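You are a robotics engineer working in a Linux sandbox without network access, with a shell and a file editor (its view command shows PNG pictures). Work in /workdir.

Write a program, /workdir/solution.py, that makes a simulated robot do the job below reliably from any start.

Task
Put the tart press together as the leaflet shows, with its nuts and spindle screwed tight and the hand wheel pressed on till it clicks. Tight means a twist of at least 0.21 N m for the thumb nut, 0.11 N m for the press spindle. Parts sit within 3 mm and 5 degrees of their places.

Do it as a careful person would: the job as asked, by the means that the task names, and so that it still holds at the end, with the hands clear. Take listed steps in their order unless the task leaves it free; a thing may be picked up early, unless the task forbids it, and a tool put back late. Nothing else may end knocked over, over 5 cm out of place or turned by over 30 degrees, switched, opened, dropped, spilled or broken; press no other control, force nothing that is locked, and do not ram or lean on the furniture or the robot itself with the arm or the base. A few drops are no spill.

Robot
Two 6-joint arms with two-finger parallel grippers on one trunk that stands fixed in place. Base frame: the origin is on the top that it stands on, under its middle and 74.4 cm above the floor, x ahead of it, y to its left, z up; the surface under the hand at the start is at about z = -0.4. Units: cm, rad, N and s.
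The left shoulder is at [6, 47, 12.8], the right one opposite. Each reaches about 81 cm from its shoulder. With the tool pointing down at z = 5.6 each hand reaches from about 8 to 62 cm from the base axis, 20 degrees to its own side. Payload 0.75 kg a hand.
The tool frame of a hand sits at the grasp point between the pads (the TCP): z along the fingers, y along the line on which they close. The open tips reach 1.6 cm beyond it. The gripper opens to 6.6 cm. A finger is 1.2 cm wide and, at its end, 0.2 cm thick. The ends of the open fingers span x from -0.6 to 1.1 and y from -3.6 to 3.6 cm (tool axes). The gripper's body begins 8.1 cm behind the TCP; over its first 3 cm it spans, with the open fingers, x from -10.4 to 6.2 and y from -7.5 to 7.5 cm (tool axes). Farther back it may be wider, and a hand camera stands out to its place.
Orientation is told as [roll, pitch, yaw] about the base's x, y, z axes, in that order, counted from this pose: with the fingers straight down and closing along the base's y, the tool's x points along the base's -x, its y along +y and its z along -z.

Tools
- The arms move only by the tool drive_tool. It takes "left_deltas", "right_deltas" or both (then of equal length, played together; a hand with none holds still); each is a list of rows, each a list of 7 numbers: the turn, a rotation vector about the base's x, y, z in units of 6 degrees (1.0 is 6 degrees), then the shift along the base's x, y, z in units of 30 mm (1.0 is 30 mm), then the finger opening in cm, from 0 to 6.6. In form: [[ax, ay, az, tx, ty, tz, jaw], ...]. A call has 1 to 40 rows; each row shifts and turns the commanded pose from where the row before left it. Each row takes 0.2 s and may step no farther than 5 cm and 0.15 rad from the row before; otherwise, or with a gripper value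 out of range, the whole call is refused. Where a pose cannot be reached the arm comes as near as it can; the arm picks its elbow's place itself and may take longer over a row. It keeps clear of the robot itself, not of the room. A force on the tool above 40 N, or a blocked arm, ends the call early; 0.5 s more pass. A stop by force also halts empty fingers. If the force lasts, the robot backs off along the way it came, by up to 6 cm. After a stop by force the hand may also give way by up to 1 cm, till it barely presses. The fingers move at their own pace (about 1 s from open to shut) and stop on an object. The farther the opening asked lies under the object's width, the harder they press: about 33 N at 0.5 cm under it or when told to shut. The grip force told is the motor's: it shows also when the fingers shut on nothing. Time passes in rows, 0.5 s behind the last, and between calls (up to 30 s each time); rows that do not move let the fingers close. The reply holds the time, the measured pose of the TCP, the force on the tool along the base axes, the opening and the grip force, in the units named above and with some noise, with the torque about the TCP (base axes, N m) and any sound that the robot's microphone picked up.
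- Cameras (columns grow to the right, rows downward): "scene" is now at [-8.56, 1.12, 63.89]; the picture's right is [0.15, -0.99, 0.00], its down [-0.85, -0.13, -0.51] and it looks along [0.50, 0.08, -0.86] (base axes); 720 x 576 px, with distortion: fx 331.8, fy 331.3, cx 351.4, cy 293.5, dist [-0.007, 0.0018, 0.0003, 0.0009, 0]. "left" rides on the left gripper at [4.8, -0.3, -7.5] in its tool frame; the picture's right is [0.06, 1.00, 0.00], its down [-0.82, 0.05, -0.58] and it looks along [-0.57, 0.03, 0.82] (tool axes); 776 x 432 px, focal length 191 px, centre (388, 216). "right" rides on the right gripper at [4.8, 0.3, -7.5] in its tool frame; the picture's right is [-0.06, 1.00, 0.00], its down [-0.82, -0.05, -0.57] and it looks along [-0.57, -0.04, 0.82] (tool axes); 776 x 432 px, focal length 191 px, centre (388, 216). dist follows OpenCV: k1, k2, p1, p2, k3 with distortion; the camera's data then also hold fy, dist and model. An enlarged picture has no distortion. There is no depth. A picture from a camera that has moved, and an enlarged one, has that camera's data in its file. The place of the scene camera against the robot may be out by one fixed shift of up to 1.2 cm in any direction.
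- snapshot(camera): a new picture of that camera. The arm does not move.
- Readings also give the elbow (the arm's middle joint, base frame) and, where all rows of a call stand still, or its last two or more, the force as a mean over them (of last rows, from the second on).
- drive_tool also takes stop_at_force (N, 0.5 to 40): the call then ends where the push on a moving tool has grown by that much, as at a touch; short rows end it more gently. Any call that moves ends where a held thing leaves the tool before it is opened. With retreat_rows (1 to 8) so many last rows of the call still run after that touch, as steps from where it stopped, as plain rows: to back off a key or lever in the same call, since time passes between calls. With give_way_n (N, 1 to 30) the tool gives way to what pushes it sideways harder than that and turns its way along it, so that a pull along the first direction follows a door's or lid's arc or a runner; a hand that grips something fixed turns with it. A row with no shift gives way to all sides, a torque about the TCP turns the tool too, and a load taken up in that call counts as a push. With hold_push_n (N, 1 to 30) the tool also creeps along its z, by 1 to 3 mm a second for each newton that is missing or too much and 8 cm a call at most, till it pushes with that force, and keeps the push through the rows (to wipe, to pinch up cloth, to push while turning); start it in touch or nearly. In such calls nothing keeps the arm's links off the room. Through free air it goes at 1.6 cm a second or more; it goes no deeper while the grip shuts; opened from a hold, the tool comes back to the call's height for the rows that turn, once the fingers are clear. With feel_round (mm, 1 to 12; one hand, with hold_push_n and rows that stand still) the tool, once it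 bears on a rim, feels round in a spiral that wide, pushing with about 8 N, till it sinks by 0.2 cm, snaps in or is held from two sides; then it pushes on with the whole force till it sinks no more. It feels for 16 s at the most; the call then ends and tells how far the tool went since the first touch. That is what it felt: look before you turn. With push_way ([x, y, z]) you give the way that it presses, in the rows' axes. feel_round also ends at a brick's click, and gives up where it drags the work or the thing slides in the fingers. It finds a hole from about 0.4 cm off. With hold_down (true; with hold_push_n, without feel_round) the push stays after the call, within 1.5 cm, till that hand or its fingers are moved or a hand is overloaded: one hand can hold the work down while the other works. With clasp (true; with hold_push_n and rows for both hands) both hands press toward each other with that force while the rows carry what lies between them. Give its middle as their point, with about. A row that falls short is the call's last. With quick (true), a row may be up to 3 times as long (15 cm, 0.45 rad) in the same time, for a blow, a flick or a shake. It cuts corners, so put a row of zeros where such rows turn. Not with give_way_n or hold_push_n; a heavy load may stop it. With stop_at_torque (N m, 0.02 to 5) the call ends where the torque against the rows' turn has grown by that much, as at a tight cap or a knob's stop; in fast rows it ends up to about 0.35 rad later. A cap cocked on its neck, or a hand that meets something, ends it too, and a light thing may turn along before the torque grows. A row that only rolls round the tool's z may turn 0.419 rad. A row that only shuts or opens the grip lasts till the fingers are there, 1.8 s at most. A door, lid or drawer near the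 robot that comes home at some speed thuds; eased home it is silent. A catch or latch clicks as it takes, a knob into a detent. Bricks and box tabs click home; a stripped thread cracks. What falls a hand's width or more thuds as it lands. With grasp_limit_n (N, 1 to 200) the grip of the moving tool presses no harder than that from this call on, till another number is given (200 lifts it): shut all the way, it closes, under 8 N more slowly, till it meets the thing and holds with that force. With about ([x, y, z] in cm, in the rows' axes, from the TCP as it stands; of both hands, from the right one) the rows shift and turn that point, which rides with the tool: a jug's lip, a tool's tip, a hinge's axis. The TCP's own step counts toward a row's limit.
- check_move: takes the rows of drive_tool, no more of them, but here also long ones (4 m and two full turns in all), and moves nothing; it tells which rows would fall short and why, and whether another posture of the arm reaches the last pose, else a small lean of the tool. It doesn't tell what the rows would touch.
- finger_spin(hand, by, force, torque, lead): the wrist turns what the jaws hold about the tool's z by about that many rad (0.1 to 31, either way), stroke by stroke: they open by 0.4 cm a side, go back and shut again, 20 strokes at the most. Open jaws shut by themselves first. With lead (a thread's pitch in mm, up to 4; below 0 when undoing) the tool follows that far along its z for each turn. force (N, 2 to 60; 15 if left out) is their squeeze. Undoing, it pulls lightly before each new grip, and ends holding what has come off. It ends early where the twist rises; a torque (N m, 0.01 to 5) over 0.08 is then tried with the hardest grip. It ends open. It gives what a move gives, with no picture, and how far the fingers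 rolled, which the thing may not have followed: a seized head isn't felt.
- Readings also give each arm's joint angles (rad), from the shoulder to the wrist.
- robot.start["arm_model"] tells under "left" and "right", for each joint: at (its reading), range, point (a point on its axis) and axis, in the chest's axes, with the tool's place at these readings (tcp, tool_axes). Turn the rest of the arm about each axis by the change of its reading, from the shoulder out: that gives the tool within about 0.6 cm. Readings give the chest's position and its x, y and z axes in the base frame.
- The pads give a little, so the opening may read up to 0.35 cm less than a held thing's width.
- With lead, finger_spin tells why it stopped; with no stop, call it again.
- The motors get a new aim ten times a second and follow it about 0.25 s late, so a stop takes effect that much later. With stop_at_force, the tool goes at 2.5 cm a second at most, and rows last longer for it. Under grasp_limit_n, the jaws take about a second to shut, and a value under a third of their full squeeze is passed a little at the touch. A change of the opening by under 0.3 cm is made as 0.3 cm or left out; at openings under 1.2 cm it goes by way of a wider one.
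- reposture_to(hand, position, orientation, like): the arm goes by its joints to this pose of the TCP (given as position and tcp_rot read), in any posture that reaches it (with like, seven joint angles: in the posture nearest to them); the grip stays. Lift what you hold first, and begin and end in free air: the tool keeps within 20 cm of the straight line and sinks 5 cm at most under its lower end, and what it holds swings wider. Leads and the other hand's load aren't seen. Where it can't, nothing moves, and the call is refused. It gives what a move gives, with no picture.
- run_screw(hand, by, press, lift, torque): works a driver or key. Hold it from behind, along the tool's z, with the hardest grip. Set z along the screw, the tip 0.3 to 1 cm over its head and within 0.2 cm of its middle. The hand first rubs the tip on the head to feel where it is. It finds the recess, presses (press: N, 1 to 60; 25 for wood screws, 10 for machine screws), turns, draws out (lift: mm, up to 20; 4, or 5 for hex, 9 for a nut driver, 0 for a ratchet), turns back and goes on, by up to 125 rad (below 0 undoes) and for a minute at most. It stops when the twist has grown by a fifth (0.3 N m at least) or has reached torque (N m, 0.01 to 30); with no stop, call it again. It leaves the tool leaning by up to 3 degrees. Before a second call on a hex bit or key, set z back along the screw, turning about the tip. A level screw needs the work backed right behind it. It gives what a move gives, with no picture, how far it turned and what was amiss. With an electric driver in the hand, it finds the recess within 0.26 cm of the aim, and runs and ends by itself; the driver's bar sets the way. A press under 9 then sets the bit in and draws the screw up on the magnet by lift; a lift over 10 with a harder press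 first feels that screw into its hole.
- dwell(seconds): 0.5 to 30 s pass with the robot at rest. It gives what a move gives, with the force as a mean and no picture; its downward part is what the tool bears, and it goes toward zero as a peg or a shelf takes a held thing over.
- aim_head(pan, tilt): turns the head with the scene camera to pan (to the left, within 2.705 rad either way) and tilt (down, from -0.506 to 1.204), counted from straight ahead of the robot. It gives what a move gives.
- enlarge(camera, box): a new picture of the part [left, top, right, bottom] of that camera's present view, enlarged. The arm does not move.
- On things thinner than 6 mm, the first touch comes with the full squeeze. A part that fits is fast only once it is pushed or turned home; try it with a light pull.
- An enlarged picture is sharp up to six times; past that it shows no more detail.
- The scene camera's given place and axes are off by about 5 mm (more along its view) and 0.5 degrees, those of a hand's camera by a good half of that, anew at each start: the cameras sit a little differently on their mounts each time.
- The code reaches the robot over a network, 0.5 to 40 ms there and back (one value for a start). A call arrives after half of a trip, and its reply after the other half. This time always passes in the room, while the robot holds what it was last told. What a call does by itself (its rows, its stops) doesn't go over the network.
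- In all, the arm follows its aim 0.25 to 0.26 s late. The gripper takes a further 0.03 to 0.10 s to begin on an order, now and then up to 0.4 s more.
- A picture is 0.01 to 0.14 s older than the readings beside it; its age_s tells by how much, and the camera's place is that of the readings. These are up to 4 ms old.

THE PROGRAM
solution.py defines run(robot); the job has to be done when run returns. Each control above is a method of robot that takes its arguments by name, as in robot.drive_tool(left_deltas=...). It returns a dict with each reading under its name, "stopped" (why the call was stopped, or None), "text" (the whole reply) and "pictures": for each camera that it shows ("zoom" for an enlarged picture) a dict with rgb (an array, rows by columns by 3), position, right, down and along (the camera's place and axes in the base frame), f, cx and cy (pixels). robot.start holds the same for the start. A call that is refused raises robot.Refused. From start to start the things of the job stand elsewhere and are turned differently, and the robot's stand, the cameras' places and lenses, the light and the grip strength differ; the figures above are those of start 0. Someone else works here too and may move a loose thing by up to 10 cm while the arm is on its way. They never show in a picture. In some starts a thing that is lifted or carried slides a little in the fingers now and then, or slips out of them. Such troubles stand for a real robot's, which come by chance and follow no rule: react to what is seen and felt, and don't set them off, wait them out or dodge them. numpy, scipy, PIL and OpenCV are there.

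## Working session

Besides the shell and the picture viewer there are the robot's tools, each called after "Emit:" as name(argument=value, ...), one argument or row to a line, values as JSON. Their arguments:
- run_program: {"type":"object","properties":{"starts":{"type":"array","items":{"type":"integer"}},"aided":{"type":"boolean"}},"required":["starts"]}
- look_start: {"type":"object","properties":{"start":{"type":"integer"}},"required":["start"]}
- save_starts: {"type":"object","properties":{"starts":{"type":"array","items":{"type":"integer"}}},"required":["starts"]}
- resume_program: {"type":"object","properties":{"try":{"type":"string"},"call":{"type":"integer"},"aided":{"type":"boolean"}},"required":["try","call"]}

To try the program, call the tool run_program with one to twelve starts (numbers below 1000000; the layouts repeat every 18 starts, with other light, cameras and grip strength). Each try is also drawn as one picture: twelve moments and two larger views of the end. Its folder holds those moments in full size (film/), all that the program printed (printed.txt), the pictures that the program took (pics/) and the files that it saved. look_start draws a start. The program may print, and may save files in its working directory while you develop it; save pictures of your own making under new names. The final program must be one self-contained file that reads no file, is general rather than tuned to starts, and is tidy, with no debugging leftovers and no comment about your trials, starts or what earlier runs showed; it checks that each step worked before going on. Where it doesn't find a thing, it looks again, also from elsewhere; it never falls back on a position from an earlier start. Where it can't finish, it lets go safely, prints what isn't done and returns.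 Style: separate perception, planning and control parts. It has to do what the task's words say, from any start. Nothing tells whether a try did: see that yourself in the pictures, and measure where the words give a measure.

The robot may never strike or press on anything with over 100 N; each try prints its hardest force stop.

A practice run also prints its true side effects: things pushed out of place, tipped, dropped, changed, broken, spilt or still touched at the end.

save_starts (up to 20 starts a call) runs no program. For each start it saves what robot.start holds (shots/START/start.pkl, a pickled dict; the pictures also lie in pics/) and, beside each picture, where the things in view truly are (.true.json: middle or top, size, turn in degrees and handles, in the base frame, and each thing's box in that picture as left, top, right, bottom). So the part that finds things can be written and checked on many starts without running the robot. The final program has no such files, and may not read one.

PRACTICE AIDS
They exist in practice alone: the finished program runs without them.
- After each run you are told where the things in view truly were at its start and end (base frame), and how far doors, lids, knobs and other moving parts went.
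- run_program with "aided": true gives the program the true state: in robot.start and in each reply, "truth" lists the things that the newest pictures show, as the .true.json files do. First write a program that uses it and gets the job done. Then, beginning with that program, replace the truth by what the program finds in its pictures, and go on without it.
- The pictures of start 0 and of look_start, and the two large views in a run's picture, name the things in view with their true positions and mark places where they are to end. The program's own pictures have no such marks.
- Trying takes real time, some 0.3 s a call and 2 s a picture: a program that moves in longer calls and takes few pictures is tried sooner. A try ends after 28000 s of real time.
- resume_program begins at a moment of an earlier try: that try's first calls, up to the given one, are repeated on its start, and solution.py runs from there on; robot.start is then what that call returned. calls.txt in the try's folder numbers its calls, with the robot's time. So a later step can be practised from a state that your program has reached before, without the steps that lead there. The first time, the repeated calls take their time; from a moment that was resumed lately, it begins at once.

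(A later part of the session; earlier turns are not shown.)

```bash
cd /workdir && cat src/i_control.py src/j_work.py
```

```text
# ======================================================================
# Control
# ======================================================================

class Hand:
    """Drives one arm.  Its joints sag and stick, so each is aimed past its goal by as much as it will lag."""

    # The lags of the joints while their angles fall and while they rise, and what gravity's lever adds to them.
    LAGS = np.array([(-2.0, -2.1, -11.5, -1.4, -6.0, -2.0), (2.0, 7.7, 2.5, 1.4, 2.0, 2.0)]) * 1e-3
    SAGS = np.array([(0, -34.5, 0, -11, -4, 0), (0, -10.6, 0, -11, -4, 0)]) * 1e-3

    def __init__(self, robot, world, name):
        self.robot, self.world, self.name, self.arm = robot, world, name, world.arms[name]
        self.aim, self.jaw = self.angles + self.lags(self.angles).mean(0), min(self.opening, 6.6)
        self.reply, self.moves = robot.start, 0

    @property
    def angles(self):
        return self.world.angles[self.name]

    @property
    def opening(self):
        return self.world.openings[self.name]

    @property
    def tool(self):
        return self.world.pose(self.name)

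    @property
    def load(self):
        return next((thing for thing in self.world.known() if thing.holder == self.name), None)

    @property
    def push(self):
        return self.reply[self.name + "_ft_force"][2]

    @property
    def twist(self):
        """The torque with which the hand turns a thing clockwise about the vertical."""
        return self.reply[self.name + "_wrist_torque"][2]

    def lags(self, angles):
        return self.LAGS + self.SAGS * self.arm.levers(angles)

    def call(self, control, **arguments):
        self.reply = getattr(self.robot, control)(**arguments)
        for hand in HANDS:
            self.world.arm_moved(hand, self.world.arms[hand].read(self.reply), self.reply[hand + "_grip_width"])
        return self.reply

    def play(self, aims, most_turn=0.148, **options):
        """Plays a row for each set of angles.  Tells why the arm was stopped, if it was."""
        rows, tools = [], [self.arm.forward(aim) for aim in [self.aim, *aims]]
        for a, b in zip(tools, tools[1:]):
            turn, shift = rotation_vector(b[:3, :3] @ a[:3, :3].T), (b - a)[:3, 3]
            parts = 1 + int(max(np.linalg.norm(turn) / most_turn, np.linalg.norm(shift) / 4.95))
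            rows += [[*map(float, np.r_[turn / np.radians(6), shift / 3] / parts), float(self.jaw)]] * parts
        self.aim = np.array(aims[-1])
        for first in range(0, len(rows), 40):
            stopped = self.call("drive_tool", **{self.name + "_deltas": rows[first:first + 40]}, **options)["stopped"]
            if stopped:
                self.aim, self.moves = self.angles.copy(), 0
                return stopped
        return None

    def send(self, aims, **options):
        stopped = self.play(aims, **options)
        if stopped:
            raise Setback(f"the {self.name} arm was {stopped}")

    def follow(self, corners, pace=1.0, free=True):
        """Goes through sets of angles.  In free air, where the joints end up shows where their aim truly is."""
        start = self.angles
        low, high = self.lags(start)
        aims, rising, last = [], np.clip((self.aim - start - low) / (high - low), 0, 1), start
        for angles in self._timed(np.array([start, *corners]), pace):
            moving = np.abs(angles - last) > 3e-4
            rising, last = np.where(moving, angles > last, rising), np.where(moving, angles, last)
            low, high = self.lags(angles)
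            aims.append(angles + low + rising * (high - low))
        self.send(aims + aims[-1:])
        if free:
            off = np.linalg.norm(twist_between(*map(self.arm.forward, (self.angles, corners[-1]))) * (1, 1, 1, 20, 20, 20))
            lag = self.aim - self.angles
            due = np.where(np.abs(self.angles - start) > 1e-3, low + rising * (high - low), np.clip(lag, low, high))
            self.moves = 1 + self.moves * (off < 1.5)
            self.aim += (due - lag) / min(self.moves, 4)
            if off > 3.0:
                raise Setback(f"the {self.name} arm ended {off:.0f} cm off")

    def _timed(self, corners, pace):
        """The angles at which each row ends, for a smooth start and stop."""
        dense = np.vstack([corners[:1]] + [np.linspace(a, b, 2 + int(np.abs(b - a).max() / 0.05))[1:]
                                          for a, b in zip(corners, corners[1:])])
        tools = [self.arm.forward(angles) for angles in dense]
        twists = np.array([twist_between(a, b) for a, b in zip(tools, tools[1:])])
        lengths = np.max([np.linalg.norm(twists[:, :3], axis=1) / 4.2, np.linalg.norm(twists[:, 3:], axis=1) / 0.135,
                          np.abs(np.diff(dense, axis=0)).max(1) / 0.16], 0) / pace
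        stretched = np.abs(np.diff(dense[:, 1:3], axis=0)).max(1) / (0.16 * np.clip(dense[1:, 2] - self.arm.kink, 0.3, 2) ** 2)
        clock = np.r_[0, np.cumsum(np.maximum(lengths, stretched) + 1e-9)]
        count = int(np.ceil(clock[-1] + min(clock[-1], 1.6)))
        speeds = np.minimum(1, np.minimum(0.5 + 0.5 * np.arange(count), 0.25 + 0.4 * np.arange(count)[::-1]))
        times = np.cumsum(speeds) / speeds.sum() * clock[-1]
        return np.array([np.interp(times, clock, column) for column in dense.T]).T

    def miss(self, goal, point):
        """How far a point of the tool is from where a goal puts it, and the turn that is left."""
        tool = self.tool
        return np.r_[carried(goal, point) - carried(tool, point), rotation_vector(goal[:3, :3] @ tool[:3, :3].T)]

    def _shifted_aim(self, shift, turn=0.0):
        aim = self.arm.forward(self.aim)
        angles = self.arm.solve(pose(aim[:3, 3] + shift, about_z(turn) @ aim[:3, :3]))
        if angles is None:
            raise Setback(f"the {self.name} arm reaches no farther")
        return angles

    def nudge(self, shift, turn=0.0):
        """Shifts the aim a little and turns it about the vertical, which is finer than aiming the joints anew."""
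        self.send([self._shifted_aim(shift, turn)] * 2)

    def roll(self, angle, sink=0.0, stride=0.39, **options):
        """Turns the last joint to an angle while the hand sinks.  Tells whether it was stopped on the way."""
        end = np.r_[self._shifted_aim(-sink * UP)[:5], angle]
        aims = np.linspace(self.aim, end, 2 + int(abs(angle - self.aim[5]) / stride))[1:]
        return bool(self.play(aims, 0.41, **options))

    def relax(self):
        """Takes the strain off the joints."""
        low, high = self.lags(self.angles)
        if not within(self.aim - self.angles, low - 0.003, high + 0.003):
            self.send([self.angles + (low + high) / 2])

    def set_jaw(self, opening, force=200):
        self.jaw = opening
        self.send([self.aim] * 2, grasp_limit_n=force)


# ======================================================================
# Looking and moving about
# ======================================================================

# Readings of the upward force that tell a touch from the joints' friction, and that send a push fit home.
TOUCH, FIRM_PUSH = 11.0, 32.0


class Worker:
    """Moves the hands about the table and keeps the world's estimate up to date."""

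    HEAD = {"pan": 0.3, "tilt": 1.02}
    REST_BEARINGS = {"left": -2.45, "right": 2.45}
    STAGES = (("leaflet",), ("base",), ("peg", "die", "spring", "plate", "bush", "punch", "bar", "bridge", "nut", "wheel"),
              ("tin", "block"), ("spindle",))

    def __init__(self, robot):
        self.robot, self.world = robot, World(robot.start)
        self.hands = {name: Hand(robot, self.world, name) for name in HANDS}
        self.terrain = np.zeros(MAP_SIZE), np.zeros(MAP_SIZE, bool)
        self.in_doubt = False

    # ---- moving

    def room(self, hand, ignored=()):
        return Room(self.world, self.terrain[0], hand.name, ignored)

    def rest_angles(self, hand):
        room = self.room(hand)
        return room.solve(room.posture(self.REST_BEARINGS[hand.name], 30, 23))

    def park(self, hand):
        if np.abs(hand.angles - self.rest_angles(hand)).max() > 0.3:
            self.go(hand, self.rest_angles(hand))

    def go(self, hand, angles):
        corners = None if angles is None else self.room(hand).route(hand.angles, angles, hand.opening, hand.load)
        if corners is None:
            raise Setback(f"no free way for the {hand.name} arm")
        hand.follow(corners, 0.75 if hand.load else 1.0)

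    def travel(self, hand, tool):
        for other in self.hands.values():
            if other is not hand:
                self.park(other)
        self.go(hand, self.room(hand).solve(tool, -0.04))

    def glide(self, hand, tool, free=True):
        corners = self.room(hand).line(hand.tool, tool)
        if corners:
            hand.follow(corners, 0.3, free)

    def descend(self, hand, tool, point, height, steer=0.7, firmest=TOUCH):
        """Brings a point of the tool down to a height over where a pose puts it, or till it is borne by a force.
        On the way it steers by a share of its error.  Tells the height reached."""
        miss, lag = hand.miss(tool, point), 0.0
        for _ in range(80):
            left = -miss[2] - height
            if left < 0.08 or lag > 3.0 or hand.push > (firmest if lag else max(firmest, 20)):
                break
            if left > 1.6 and hand.push < TOUCH:
                stride = left - 1.1 if steer else min(left - 1.1, 1.3)
                self.glide(hand, raised(tool, -miss[2] - stride), steer > 0)
            else:
                stride = 0.2 if hand.push > 25 else 0.28 if lag else min(left, 0.28)
                hand.nudge((*steer * miss[:2], -stride), steer * miss[5] * (abs(miss[5]) > 0.006))
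            before, miss = miss, hand.miss(tool, point)
            sunk = miss[2] - before[2]
            lag = lag + stride - sunk if sunk < 0.6 * stride else 0.0
        return -miss[2]

    # ---- looking

    def picture(self, hand, zoom=1.0, at=None):
        if zoom == 1:
            return Picture(hand.name, self.robot.snapshot(camera=hand.name)["pictures"][hand.name])
        whole = Picture(hand.name, self.robot.start["pictures"][hand.name])
        size = whole.size / zoom
        corner = np.clip(whole.pixels(carried(inverse(self.world.camera(whole)), at)) - size / 2, 0, whole.size - size)
        box = [int(n) for n in np.r_[corner, corner + size]]
        return Picture(hand.name, self.robot.enlarge(camera=hand.name, box=box)["pictures"]["zoom"])

    def scene_picture(self):
        whole, tiles = Picture("scene", self.robot.start["pictures"]["scene"]), []
        size = np.minimum(np.array([0.78, 0.66]) * whole.focal, whole.size * (0.343, 0.4))
        for place in itertools.product((-1.48, -0.5, 0.48), (-0.99, -0.01)):
            corner = np.clip(whole.size / 2 + size * place, 0, whole.size - size)
            box = [int(n) for n in np.r_[corner, corner + size]]
            tiles.append(self.robot.enlarge(camera="scene", box=box)["pictures"]["zoom"])
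        return Picture("scene", joined(tiles))

    def look(self, hand, focus=(), zoom=1.0, at=None):
        """Fits the things on the table, then the press, then each thing in focus.  Tells how well each was seen."""
        picture, world = self.picture(hand, zoom, at), self.world
        world.cover_robot(picture)
        others = [thing for thing in world.known() if thing not in focus and thing.holder not in HANDS]
        press = [thing for thing in others if world.base in (thing, thing.holder)]
        seen = {}
        for group in [[thing for thing in others if thing not in press], press] + [[thing] for thing in focus]:
            seen.update(world.fit(picture, group))
        self.note_absences(picture, {thing: seen[thing] for thing in others if thing in seen})
        return seen

    def note_absences(self, picture, seen):
        """Forgets the loose things that a picture ought to show plainly, but doesn't."""
        for thing, met in seen.items():
            if met < World.SEEN and thing.holder is None and thing.kind != "leaflet":
                share = self.world.shown_edges(picture, thing.shape, self.world.pose(thing), thing)[1]
                distance = np.linalg.norm((self.world.pose(thing) - self.world.camera(picture))[:3, 3])
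                if share > 0.6 and thing.shape.bound * picture.focal / distance > 10:
                    self.world.forget(thing)
                    self.in_doubt = True

    def detect(self, picture, toppled=False):
        """Looks in a picture for the things whose places aren't known."""
        def rests_of(kind):
            return SHAPES[kind].rests if toppled else SHAPES[kind].rests[:1 + (kind == "spindle")]

        self.world.cover_robot(picture)
        view = View(self.world, picture)
        for kinds in self.STAGES:
            missing = [thing for thing in self.world.things if thing.kind in kinds and not thing.known]
            found = view.find(missing, rests_of) if missing else {}
            for thing, find in found.items():
                lying = 0.05 * (find.pose[2, 2] < 0.9)
                frame = find.pose if lying else upright(find.pose[:3, 3], yaw_of(find.pose))
                self.world.put(thing, None, frame, (10, 10, lying, lying, lying, 0.3 * (lying or not thing.shape.round)))
            self.world.fit(picture, list(found), search=False, most=len(found))
        return view

    def survey(self):
        """Looks over the whole table from the head."""
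        for hand in self.hands.values():
            if not hand.load:
                self.park(hand)
        picture = self.scene_picture()
        self.world.cover_robot(picture)
        loose = [thing for thing in self.world.known() if thing.holder is None]
        self.note_absences(picture, self.world.fit(picture, loose, most=len(loose)))
        self.detect(picture)
        self.terrain = self.detect(picture, toppled=bool(loose)).terrain()

    def calibrate(self, hand):
        """Learns the arm's errors from a few different views of the table."""
        places = [self.world.pose(thing)[:3, 3] for thing in self.world.known()]
        way = np.median(places, 0) - hand.arm.shoulder
        for i, (bearing, *posture) in enumerate(((0, 30, 26, 0, 0), (0.25, 42, 24, 0.9, 0.1), (-0.25, 42, 24, -0.9, 0.3),
                                                 (0, 28, 22, 0, -0.25), (0.1, 47, 23, 0.3, 0.15))):
            with contextlib.suppress(Setback):
                self.travel(hand, self.room(hand).posture(np.arctan2(way[1], way[0]) + bearing, *posture))
                picture = self.picture(hand)
                if i == 0:
                    self.world.fit_fingers(picture)
                self.world.cover_robot(picture)
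                self.world.fit(picture, self.world.known(), most=14)

    def search(self, toppled=False):
        """Looks for missing things from the hands, where the head cannot see."""
        for name, bearing, reach in (("left", 1.0, 18), ("left", 0.2, 45), ("left", 1.6, 20), ("left", 0.2, 20),
                                     ("left", -0.6, 45), ("left", -1.2, 25), ("right", 0.2, 20), ("right", 0.8, 45),
                                     ("right", 1.4, 25)):
            if all(thing.known for thing in self.world.things):
                return
            hand = self.hands[name]
            with contextlib.suppress(Setback):
                self.travel(hand, self.room(hand).posture(bearing, reach, 22))
                self.look(hand)
                self.detect(self.picture(hand), toppled)

    def take_stock(self):
        self.survey()
        self.search(toppled=True)
        self.in_doubt = False

    def get_ready(self):
        for hand in self.hands.values():
            room = self.room(hand)
            hand.follow([room.solve(room.posture(hand.angles[0], 28, 29)), self.rest_angles(hand)])
        self.robot.aim_head(**self.HEAD)
        self.survey()
        for hand in reversed(self.hands.values()):
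            self.calibrate(hand)
        self.search()
```

```bash
cd /workdir && cat src/k_task.py dev/debug.py
```

```text
# ======================================================================
# The job
# ======================================================================

# A step of the leaflet: the part, its places along the base, and the kind of thing that guides it.  Then the heights
# of its foot: when it is home, where it meets its guide, from where it comes straight down, and how far above home
# it is let go because the hand can go no lower.
Step = collections.namedtuple("Step", "kind places guide foot entry clear gap")
STEPS = (Step("peg", SEATS, "base", 2.2, 2.8, 2.8, 0),
         Step("die", SEATS, "peg", 2.8, 4.0, 5.4, 0),
         Step("tin", SEATS, "die", 4.02, 4.6, 5.4, 0.45),
         Step("spring", PILLARS, "base", 2.18, SHOULDER_TOP, STUD_TOP, 1.0),
         Step("plate", (0,), "base", 9.2, SHOULDER_TOP, STUD_TOP, 0),
         Step("bush", PILLARS, "base", 9.2, SHOULDER_TOP, STUD_TOP, 0),
         Step("punch", SEATS, "plate", 6.88, 8.9, 10.4, 0),
         Step("bar", (0,), "punch", 11.4, 12.4, 12.4, 0),
         Step("bridge", (0,), "base", SHOULDER_TOP, STUD_TOP, STUD_TOP, 0))


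class Fitter(Worker):
    """Takes parts and puts them in their places."""

    MOST_TILT = 0.45
    CLEARLY = 0.62

    # ---- taking

    def sees(self, hand, thing, *spreads):
        """Looks closely at a thing, allowing for each of the spreads in turn till it is seen."""
        for spread in spreads:
            before = thing.local
            self.world.loosen(thing, np.multiply(spread, (1, 1, 1, 1, 1, thing.local[2, 2] < 0.9 or not thing.shape.round)))
            middle = carried(self.world.pose(thing), thing.shape.middle)
            if self.look(hand, [thing], 1.6 if thing.shape.bound < 4 else 1.15, middle).get(thing, 0) > self.CLEARLY:
                return True
            thing.local = before
        return False

    def lose(self, thing, reason):
        self.world.forget(thing)
        self.in_doubt = True
        raise Setback(f"the {thing.kind} {reason}")

    def grip(self, thing, choice):
        hand, world = self.hands[choice.hand], self.world
        width, hand.jaw = openings(thing.kind)
        relative = inverse(world.pose(thing)) @ choice.tool
        self.travel(hand, raised(choice.tool, PICK_RISE))
        if not self.sees(hand, thing, (0.15, 0.15, 0.02, 0.005, 0.005, 0.02)):
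            self.lose(thing, "isn't where it was")
        if self.in_doubt:
            raise Setback(f"something near the {thing.kind} has moved")
        if self.descend(hand, world.pose(thing) @ relative, UP, 0.0) > 0.3:
            self.lose(thing, "isn't free to be gripped")
        hand.set_jaw(0.0, GRIPS[thing.kind].force)
        if not width - 0.6 < hand.opening < width + 0.25:
            self.lose(thing, "was missed by the fingers")
        held = inverse(hand.tool) @ world.pose(thing)
        held[1, 3] -= carried(held, UP * GRIPS[thing.kind].height)[1]
        world.put(thing, hand.name, hand.tool @ held, (0.08, 0.04, 0.05, 0.02, 0.02, 0.02))
        return hand

    def take(self, thing, choice):
        hand = self.grip(thing, choice)
        self.glide(hand, raised(hand.tool, PICK_RISE))
        self.check_hold(hand)

    def check_hold(self, hand):
        """Finds how the held thing sits in the fingers."""
        if not self.sees(hand, hand.load, (0.1, 0.02, 0.1, 0.01, 0.04, 0.01), (0.4, 0.03, 0.4, 0.02, 0.15, 0.02)):
            raise Setback(f"the {hand.load.kind} can't be made out in the fingers")

    # ---- putting down

    def tool_for(self, hand, frame):
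        """The pose of the tool that puts what it holds at a pose, with the least turn."""
        thing = hand.load
        now = self.world.pose(thing)
        if thing.shape.round:
            frame = pose(frame[:3, 3], turn_between(now[:3, 2], frame[:3, 2]) @ now[:3, :3])
        elif frame[:3, 0] @ now[:3, 0] < 0:
            frame = frame @ upright((0, 0, 0), np.pi)
        return frame @ inverse(thing.local)

    def bring_over(self, hand, goal):
        """Carries the held thing to where it can come straight down on a goal."""
        thing = hand.load
        for _ in range(3):
            held, gap = thing.local, max(goal.gap, 0.2)
            choice = Planner(self.world, self.terrain, thing).placing(hand.name, held, goal._replace(gap=gap))
            if choice.cost == np.inf:
                raise Setback(f"the {thing.kind} can't be put down as it is held")
            self.travel(hand, raised(choice.tool, goal.rise - gap))
            self.check_hold(hand)
            if np.abs(carried(held, thing.shape.skin) - carried(thing.local, thing.shape.skin)).max() < 0.4:
                return

    def insert(self, hand, goal_now, entry):
        """Lines the held thing up just above the height at which it meets its guide, and lowers it home."""
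        thing = hand.load
        for attempt in range(4):
            self.descend(hand, self.tool_for(hand, goal_now().pose), thing.local[:3, 3], entry + 0.9)
            self.check_hold(hand)
            goal, foot = goal_now(), thing.local[:3, 3]
            tool = self.tool_for(hand, goal.pose)
            if np.abs(hand.miss(tool, foot) * (4, 4, 0, 40, 40, 50)).max() > 1:
                self.glide(hand, raised(tool, entry + 1.6))
                self.glide(hand, raised(tool, entry + 1.0))
            self.descend(hand, tool, foot, entry)
            left = self.descend(hand, tool, foot, goal.gap or -0.6, 0.0, TOUCH + 5 * attempt) - goal.gap
            self.world.loosen(self.world.base, (0.08, 0.08, 0, 0, 0, 0.008))
            if left < 0.25:
                return
            self.glide(hand, raised(hand.tool, entry + 1.6 - left - goal.gap), free=False)
        raise Setback(f"the {thing.kind} doesn't go home")

    def release(self, hand, holder, gap=0.0):
        """Lets go, and looks where the thing has come to rest."""
        thing, world = hand.load, self.world
        world.put(thing, holder, raised(world.pose(thing), -gap), np.zeros(6))
        hand.set_jaw(openings(thing.kind)[1])
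        self.glide(hand, raised(hand.tool, PICK_RISE))
        if not self.sees(hand, thing, (0.12, 0.12, 0.15, 0.03, 0.03, 0.02), (0.5, 0.5, 0.6, 0.12, 0.12, 0.05)):
            self.lose(thing, "isn't where it was put")

    def put_down(self, hand, stop):
        self.bring_over(hand, stop)
        if self.in_doubt:
            raise Setback("something on the table has moved")
        self.descend(hand, self.tool_for(hand, stop.pose), hand.load.local[:3, 3], 0.6)
        self.descend(hand, self.tool_for(hand, stop.pose), hand.load.local[:3, 3], -0.8, 0.0)
        self.release(hand, None)

    # ---- the leaflet's steps

    def goal(self, step, x):
        """Where a part belongs, given where its guides truly are."""
        offsets = [thing.local[:2, 3] - (thing.place, 0) for thing in self.world.of_kind(step.guide)
                   if thing.place is not None and abs(thing.place - x) < 4]
        place = np.r_[np.mean(offsets or [(0, 0)], 0) + (x, 0), step.foot]
        return Goal(self.world.pose(self.world.base) @ pose(place), step.clear - step.foot + 2.0, step.gap)

    def fit(self, hand, step, x):
        thing, world = hand.load, self.world
        self.bring_over(hand, self.goal(step, x))
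        self.insert(hand, functools.partial(self.goal, step, x), step.entry - step.foot)
        self.release(hand, world.base, step.gap)
        if step.clear == STUD_TOP:
            self.glide(hand, raised(hand.tool, max(STUD_TOP + 3 - hand.tool[2, 3], 0)))
        turn = 0.0 if thing.shape.round else wrapped(yaw_of(thing.local), np.pi)
        if (np.linalg.norm(thing.local[:3, 3] - (x, 0, step.foot)) > 0.3
                or max(angle_between(thing.local[:3, 2], UP), abs(turn)) > np.radians(5)):
            raise Setback(f"the {thing.kind} doesn't sit in its place")
        thing.place = x

    def advance(self, step, x):
        """Does the next thing that brings a part toward a place."""
        if self.in_doubt:
            self.take_stock()
        world, goal = self.world, self.goal(step, x)
        things = [thing for thing in world.of_kind(step.kind) if thing.known and thing.place is None]
        if not things or not world.base.known:
            self.in_doubt = True
            raise Setback(f"no {step.kind if world.base.known else 'base'} is to be seen")
        thing = min(things, key=lambda thing: (thing.holder not in HANDS,
                                               flat_distance(world.pose(thing)[:3, 3], goal.pose[:3, 3])))
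        planner = Planner(world, self.terrain, thing)
        if thing.holder not in HANDS:
            self.take(thing, planner.first_grasp(world.pose(thing), goal, self.MOST_TILT))
        hand = self.hands[thing.holder]
        stop = planner.next_stop(hand.name, thing.local, goal, self.MOST_TILT)
        if stop is goal:
            self.fit(hand, step, x)
        else:
            self.put_down(hand, stop)

    def recover(self):
        """Frees the hands after a setback."""
        for hand in self.hands.values():
            if hand.load:
                hand.call("dwell", seconds=1.5)
                if hand.opening < 0.5:
                    self.world.forget(hand.load)
                    self.in_doubt = True
            if not hand.load and hand.jaw == 0:
                hand.set_jaw(min(hand.opening + 1.3, 6.6))
            if hand.tool[2, 3] < STUD_TOP + 3:
                self.glide(hand, raised(hand.tool, 2.5))

    def accomplish(self, step, x):
        for _ in range(10):
            try:
                self.advance(step, x)
            except Setback as setback:
                print(f"Setback: {setback}.")
                with contextlib.suppress(Setback):
                    self.recover()
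            if any(thing.place == x for thing in self.world.of_kind(step.kind)):
                return True
        return False

    def assemble(self):
        for step in STEPS:
            for x in step.places:
                if not any(thing.place == x for thing in self.world.of_kind(step.kind)) and not self.accomplish(step, x):
                    return


def run(robot):
    fitter = Fitter(robot)
    fitter.get_ready()
    fitter.assemble()


# ---- development hooks
import pickle, time, traceback, os, sys
np.set_printoptions(suppress=True, linewidth=200, precision=2)
DBG = dict(n=0, t0=time.time(), t=0, pic=0)
def log(*a):
    with open('log.txt', 'a') as f: print(f"{DBG['n']}|{DBG['t']:.0f}", *a, file=f)
class Spy:
    def __init__(s, r): s.r = r; s.start = r.start; s.Refused = r.Refused
    def __getattr__(s, name):
        def f(**k):
            DBG['n'] += 1; r = getattr(s.r, name)(**k); DBG['t'] = r.get('time_s', DBG['t'])
            if r.get('stopped') or name in ('finger_spin',) or 'sound' in r['text'] or 'hear' in r['text'] or 'hold_push_n' in k:
                log('!', name, {a: b for a, b in k.items() if 'deltas' not in a}, r.get('stopped'), {a: b for a, b in r.items() if not a.startswith(('left', 'right', 'chest', 'head', 'time', 'text', 'pictures', 'truth', 'stopped'))}, r['text'].split('time_s')[0][:400])
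            if 'truth' in r: DBG['truth'] = r['truth']
            return r
        return f
def draw(w, pic, met):
    im = pic.rgb.copy(); back = inverse(w.camera(pic))
    cv2.drawContours(im, cv2.findContours(pic.covered, cv2.RETR_LIST, cv2.CHAIN_APPROX_SIMPLE)[0], -1, (0, 160, 255), 1)
    for t in w.known():
        e = w.shown_edges(pic, t.shape, w.pose(t), t)[0]
        if not len(e): continue
        px = pic.pixels(carried(back @ w.pose(t), e[:, :3]))
        for p, k in zip(px, e[:, 9]): cv2.circle(im, tuple(np.rint(p * 8).astype(int)), 5, (255, 0, 255) if k == 1 else (0, 255, 255), -1, cv2.LINE_AA, 3)
        if t in met:
            for c, k in (((0, 0, 0), 3), ((255, 255, 255), 1)): cv2.putText(im, f'{t.kind} {met[t]:.2f}', (int(px[:, 0].min()), max(12, int(px[:, 1].min()) - 3)), 0, .42, c, k)
    os.makedirs('ov', exist_ok=True); cv2.imwrite(f"ov/{DBG['n']:04d}.jpg", im[..., ::-1])
def wrap(cls, name, before=None, after=None):
    old = getattr(cls, name)
    def new(self, *a, **k):
        c = before(self, *a, **k) if before else None
        r = old(self, *a, **k)
        if after: after(self, r, c, *a, **k)
        return r
    setattr(cls, name, new)
U = np.array([10, 10, 10, 57.3, 57.3, 57.3])
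def f1(v): return '[' + ' '.join(f'{x:.1f}' for x in v) + ']'
def told(T): return f1(np.r_[T[:3, 3] * 10, np.degrees(np.arcsin(T[:2, 2])), np.degrees(yaw_of(T))])
wrap(Worker, 'picture', after=lambda s, r, c, *a, **k: DBG.update(last=r))
def after_look(s, r, c, hand, focus=(), *a, **k):
    draw(s.world, DBG['last'], r); w = s.world
    log('  look', 'tool', f1(twist_between(c[0], hand.tool) * U), f"base {r.get(w.base, 0):.2f}", f1((twist_between(c[1], w.pose(w.base)) * U)[[0, 1, 5]]), *[f"{t.kind} {r.get(t, 0):.2f} {f1(twist_between(p, t.local) * U)}" for t, p in zip(focus, c[2])])
wrap(Worker, 'look', lambda s, hand, focus=(), *a, **k: (hand.tool, s.world.pose(s.world.base), [t.local for t in focus]), after_look)
def after_detect(s, r, c, pic, *a, **k):
    draw(s.world, pic, {}); log('detect', pic.camera, 'missing', [t.kind for t in s.world.things if not t.known], 'new', *[f'{t.kind}{f1(s.world.pose(t)[:2, 3])}' for t in s.world.known() if t not in c])
wrap(Worker, 'detect', lambda s, *a, **k: s.world.known(), after_detect)
wrap(Worker, 'calibrate', after=lambda s, r, c, h: log('calibrated', h.name, np.degrees(s.world.mean[s.world.slots['offsets', h.name]]), s.world.mean[s.world.slots['mount', h.name]] * U, s.world.doubt(h.name) * U))
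wrap(Worker, 'descend', lambda s, *a: DBG['n'], lambda s, r, c, h, t, p, z, *a: log('  desc', DBG['n'] - c, f'to {z:.2f} got {r:.2f}', f1((h.miss(t, p) * U)[[0, 1, 3, 4, 5]]), f1(h.reply[h.name + '_ft_force'])))
wrap(Fitter, 'grip', lambda s, t, c, *a: log('take', t.kind, c.hand, f'cost {c.cost:.1f}', told(c.tool), f1(s.room(s.hands[c.hand]).solve(c.tool))), lambda s, r, c, t, *a: log('  took', f'{r.opening:.2f}', r.reply[r.name + '_grip_force']))
wrap(Fitter, 'release', lambda s, h, *a: h.load, lambda s, r, c, *a: log('put', c.kind, c.holder and 'on ' + getattr(c.holder, 'kind', 'hand'), told(c.local)))
def rec(s, r, c, control, **k):
    with open('rec.pkl', 'ab') as f: pickle.dump(dict(n=DBG['n'], hand=s.name, control=control, by=sys._getframe(3).f_code.co_name, aim=s.aim.copy(), q=s.angles.copy(), tool=s.tool, load=s.load and s.load.kind, r={a: b for a, b in r.items() if a not in ('pictures', 'truth')}, k=k), f)
wrap(Hand, 'call', after=rec)
wrap(World, 'forget', lambda s, t: log('FORGET', t.kind, told(s.pose(t))))
_si = Setback.__init__
def _sinit(s, *a): _si(s, *a); log('SETBACK', *a)
Setback.__init__ = _sinit
def save(s, *a, **k):
    w = s.world; ix = lambda h: w.things.index(h) if isinstance(h, Thing) else h
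    os.makedirs('st', exist_ok=True); log('STEP', *[getattr(x, 'kind', x) for x in a])
    pickle.dump(dict(n=DBG['n'], start=s.robot.start if not os.path.exists('st/first.pkl') else None, mean=w.mean, cov=w.covariance, angles=w.angles, openings=w.openings, things=[(ix(t.holder), t.local, t.known, t.place) for t in w.things], terrain=s.terrain, hands={n: (h.aim, h.jaw) for n, h in s.hands.items()}, done=getattr(s, 'done', None)), open(f"st/{DBG['n']}.pkl", 'wb'))
    if not os.path.exists('st/first.pkl'): os.link(f"st/{DBG['n']}.pkl", 'st/first.pkl')
def restore(robot, path):
    d = pickle.load(open(path, 'rb')); robot.start = pickle.load(open(os.path.dirname(path) + '/first.pkl', 'rb'))['start']; s = Fitter(robot); w = s.world
    w.mean, w.covariance, w.angles, w.openings, s.terrain, DBG['n'] = d['mean'], d['cov'], d['angles'], d['openings'], d['terrain'], d['n']
    if d['done'] is not None: s.done = d['done']
    for t, (h, t.local, t.known, t.place) in zip(w.things, d['things']): t.holder = w.things[h] if isinstance(h, int) else h
    for n, h in s.hands.items(): h.aim, h.jaw = d['hands'][n]
    return s
wrap(Fitter, 'accomplish', save)
wrap(Fitter, 'assemble', after=lambda s, *a: save(s))
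_run = run
def run(robot):
    try:
        if RESUME: (globals().get('experiment') or Fitter.assemble)(restore(Spy(robot), RESUME))
        else: _run(Spy(robot))
    except Exception: log(traceback.format_exc()[-900:]); print('EXC')
    log('END real', round(time.time() - DBG['t0']), 'cpu', round(time.process_time()))
```

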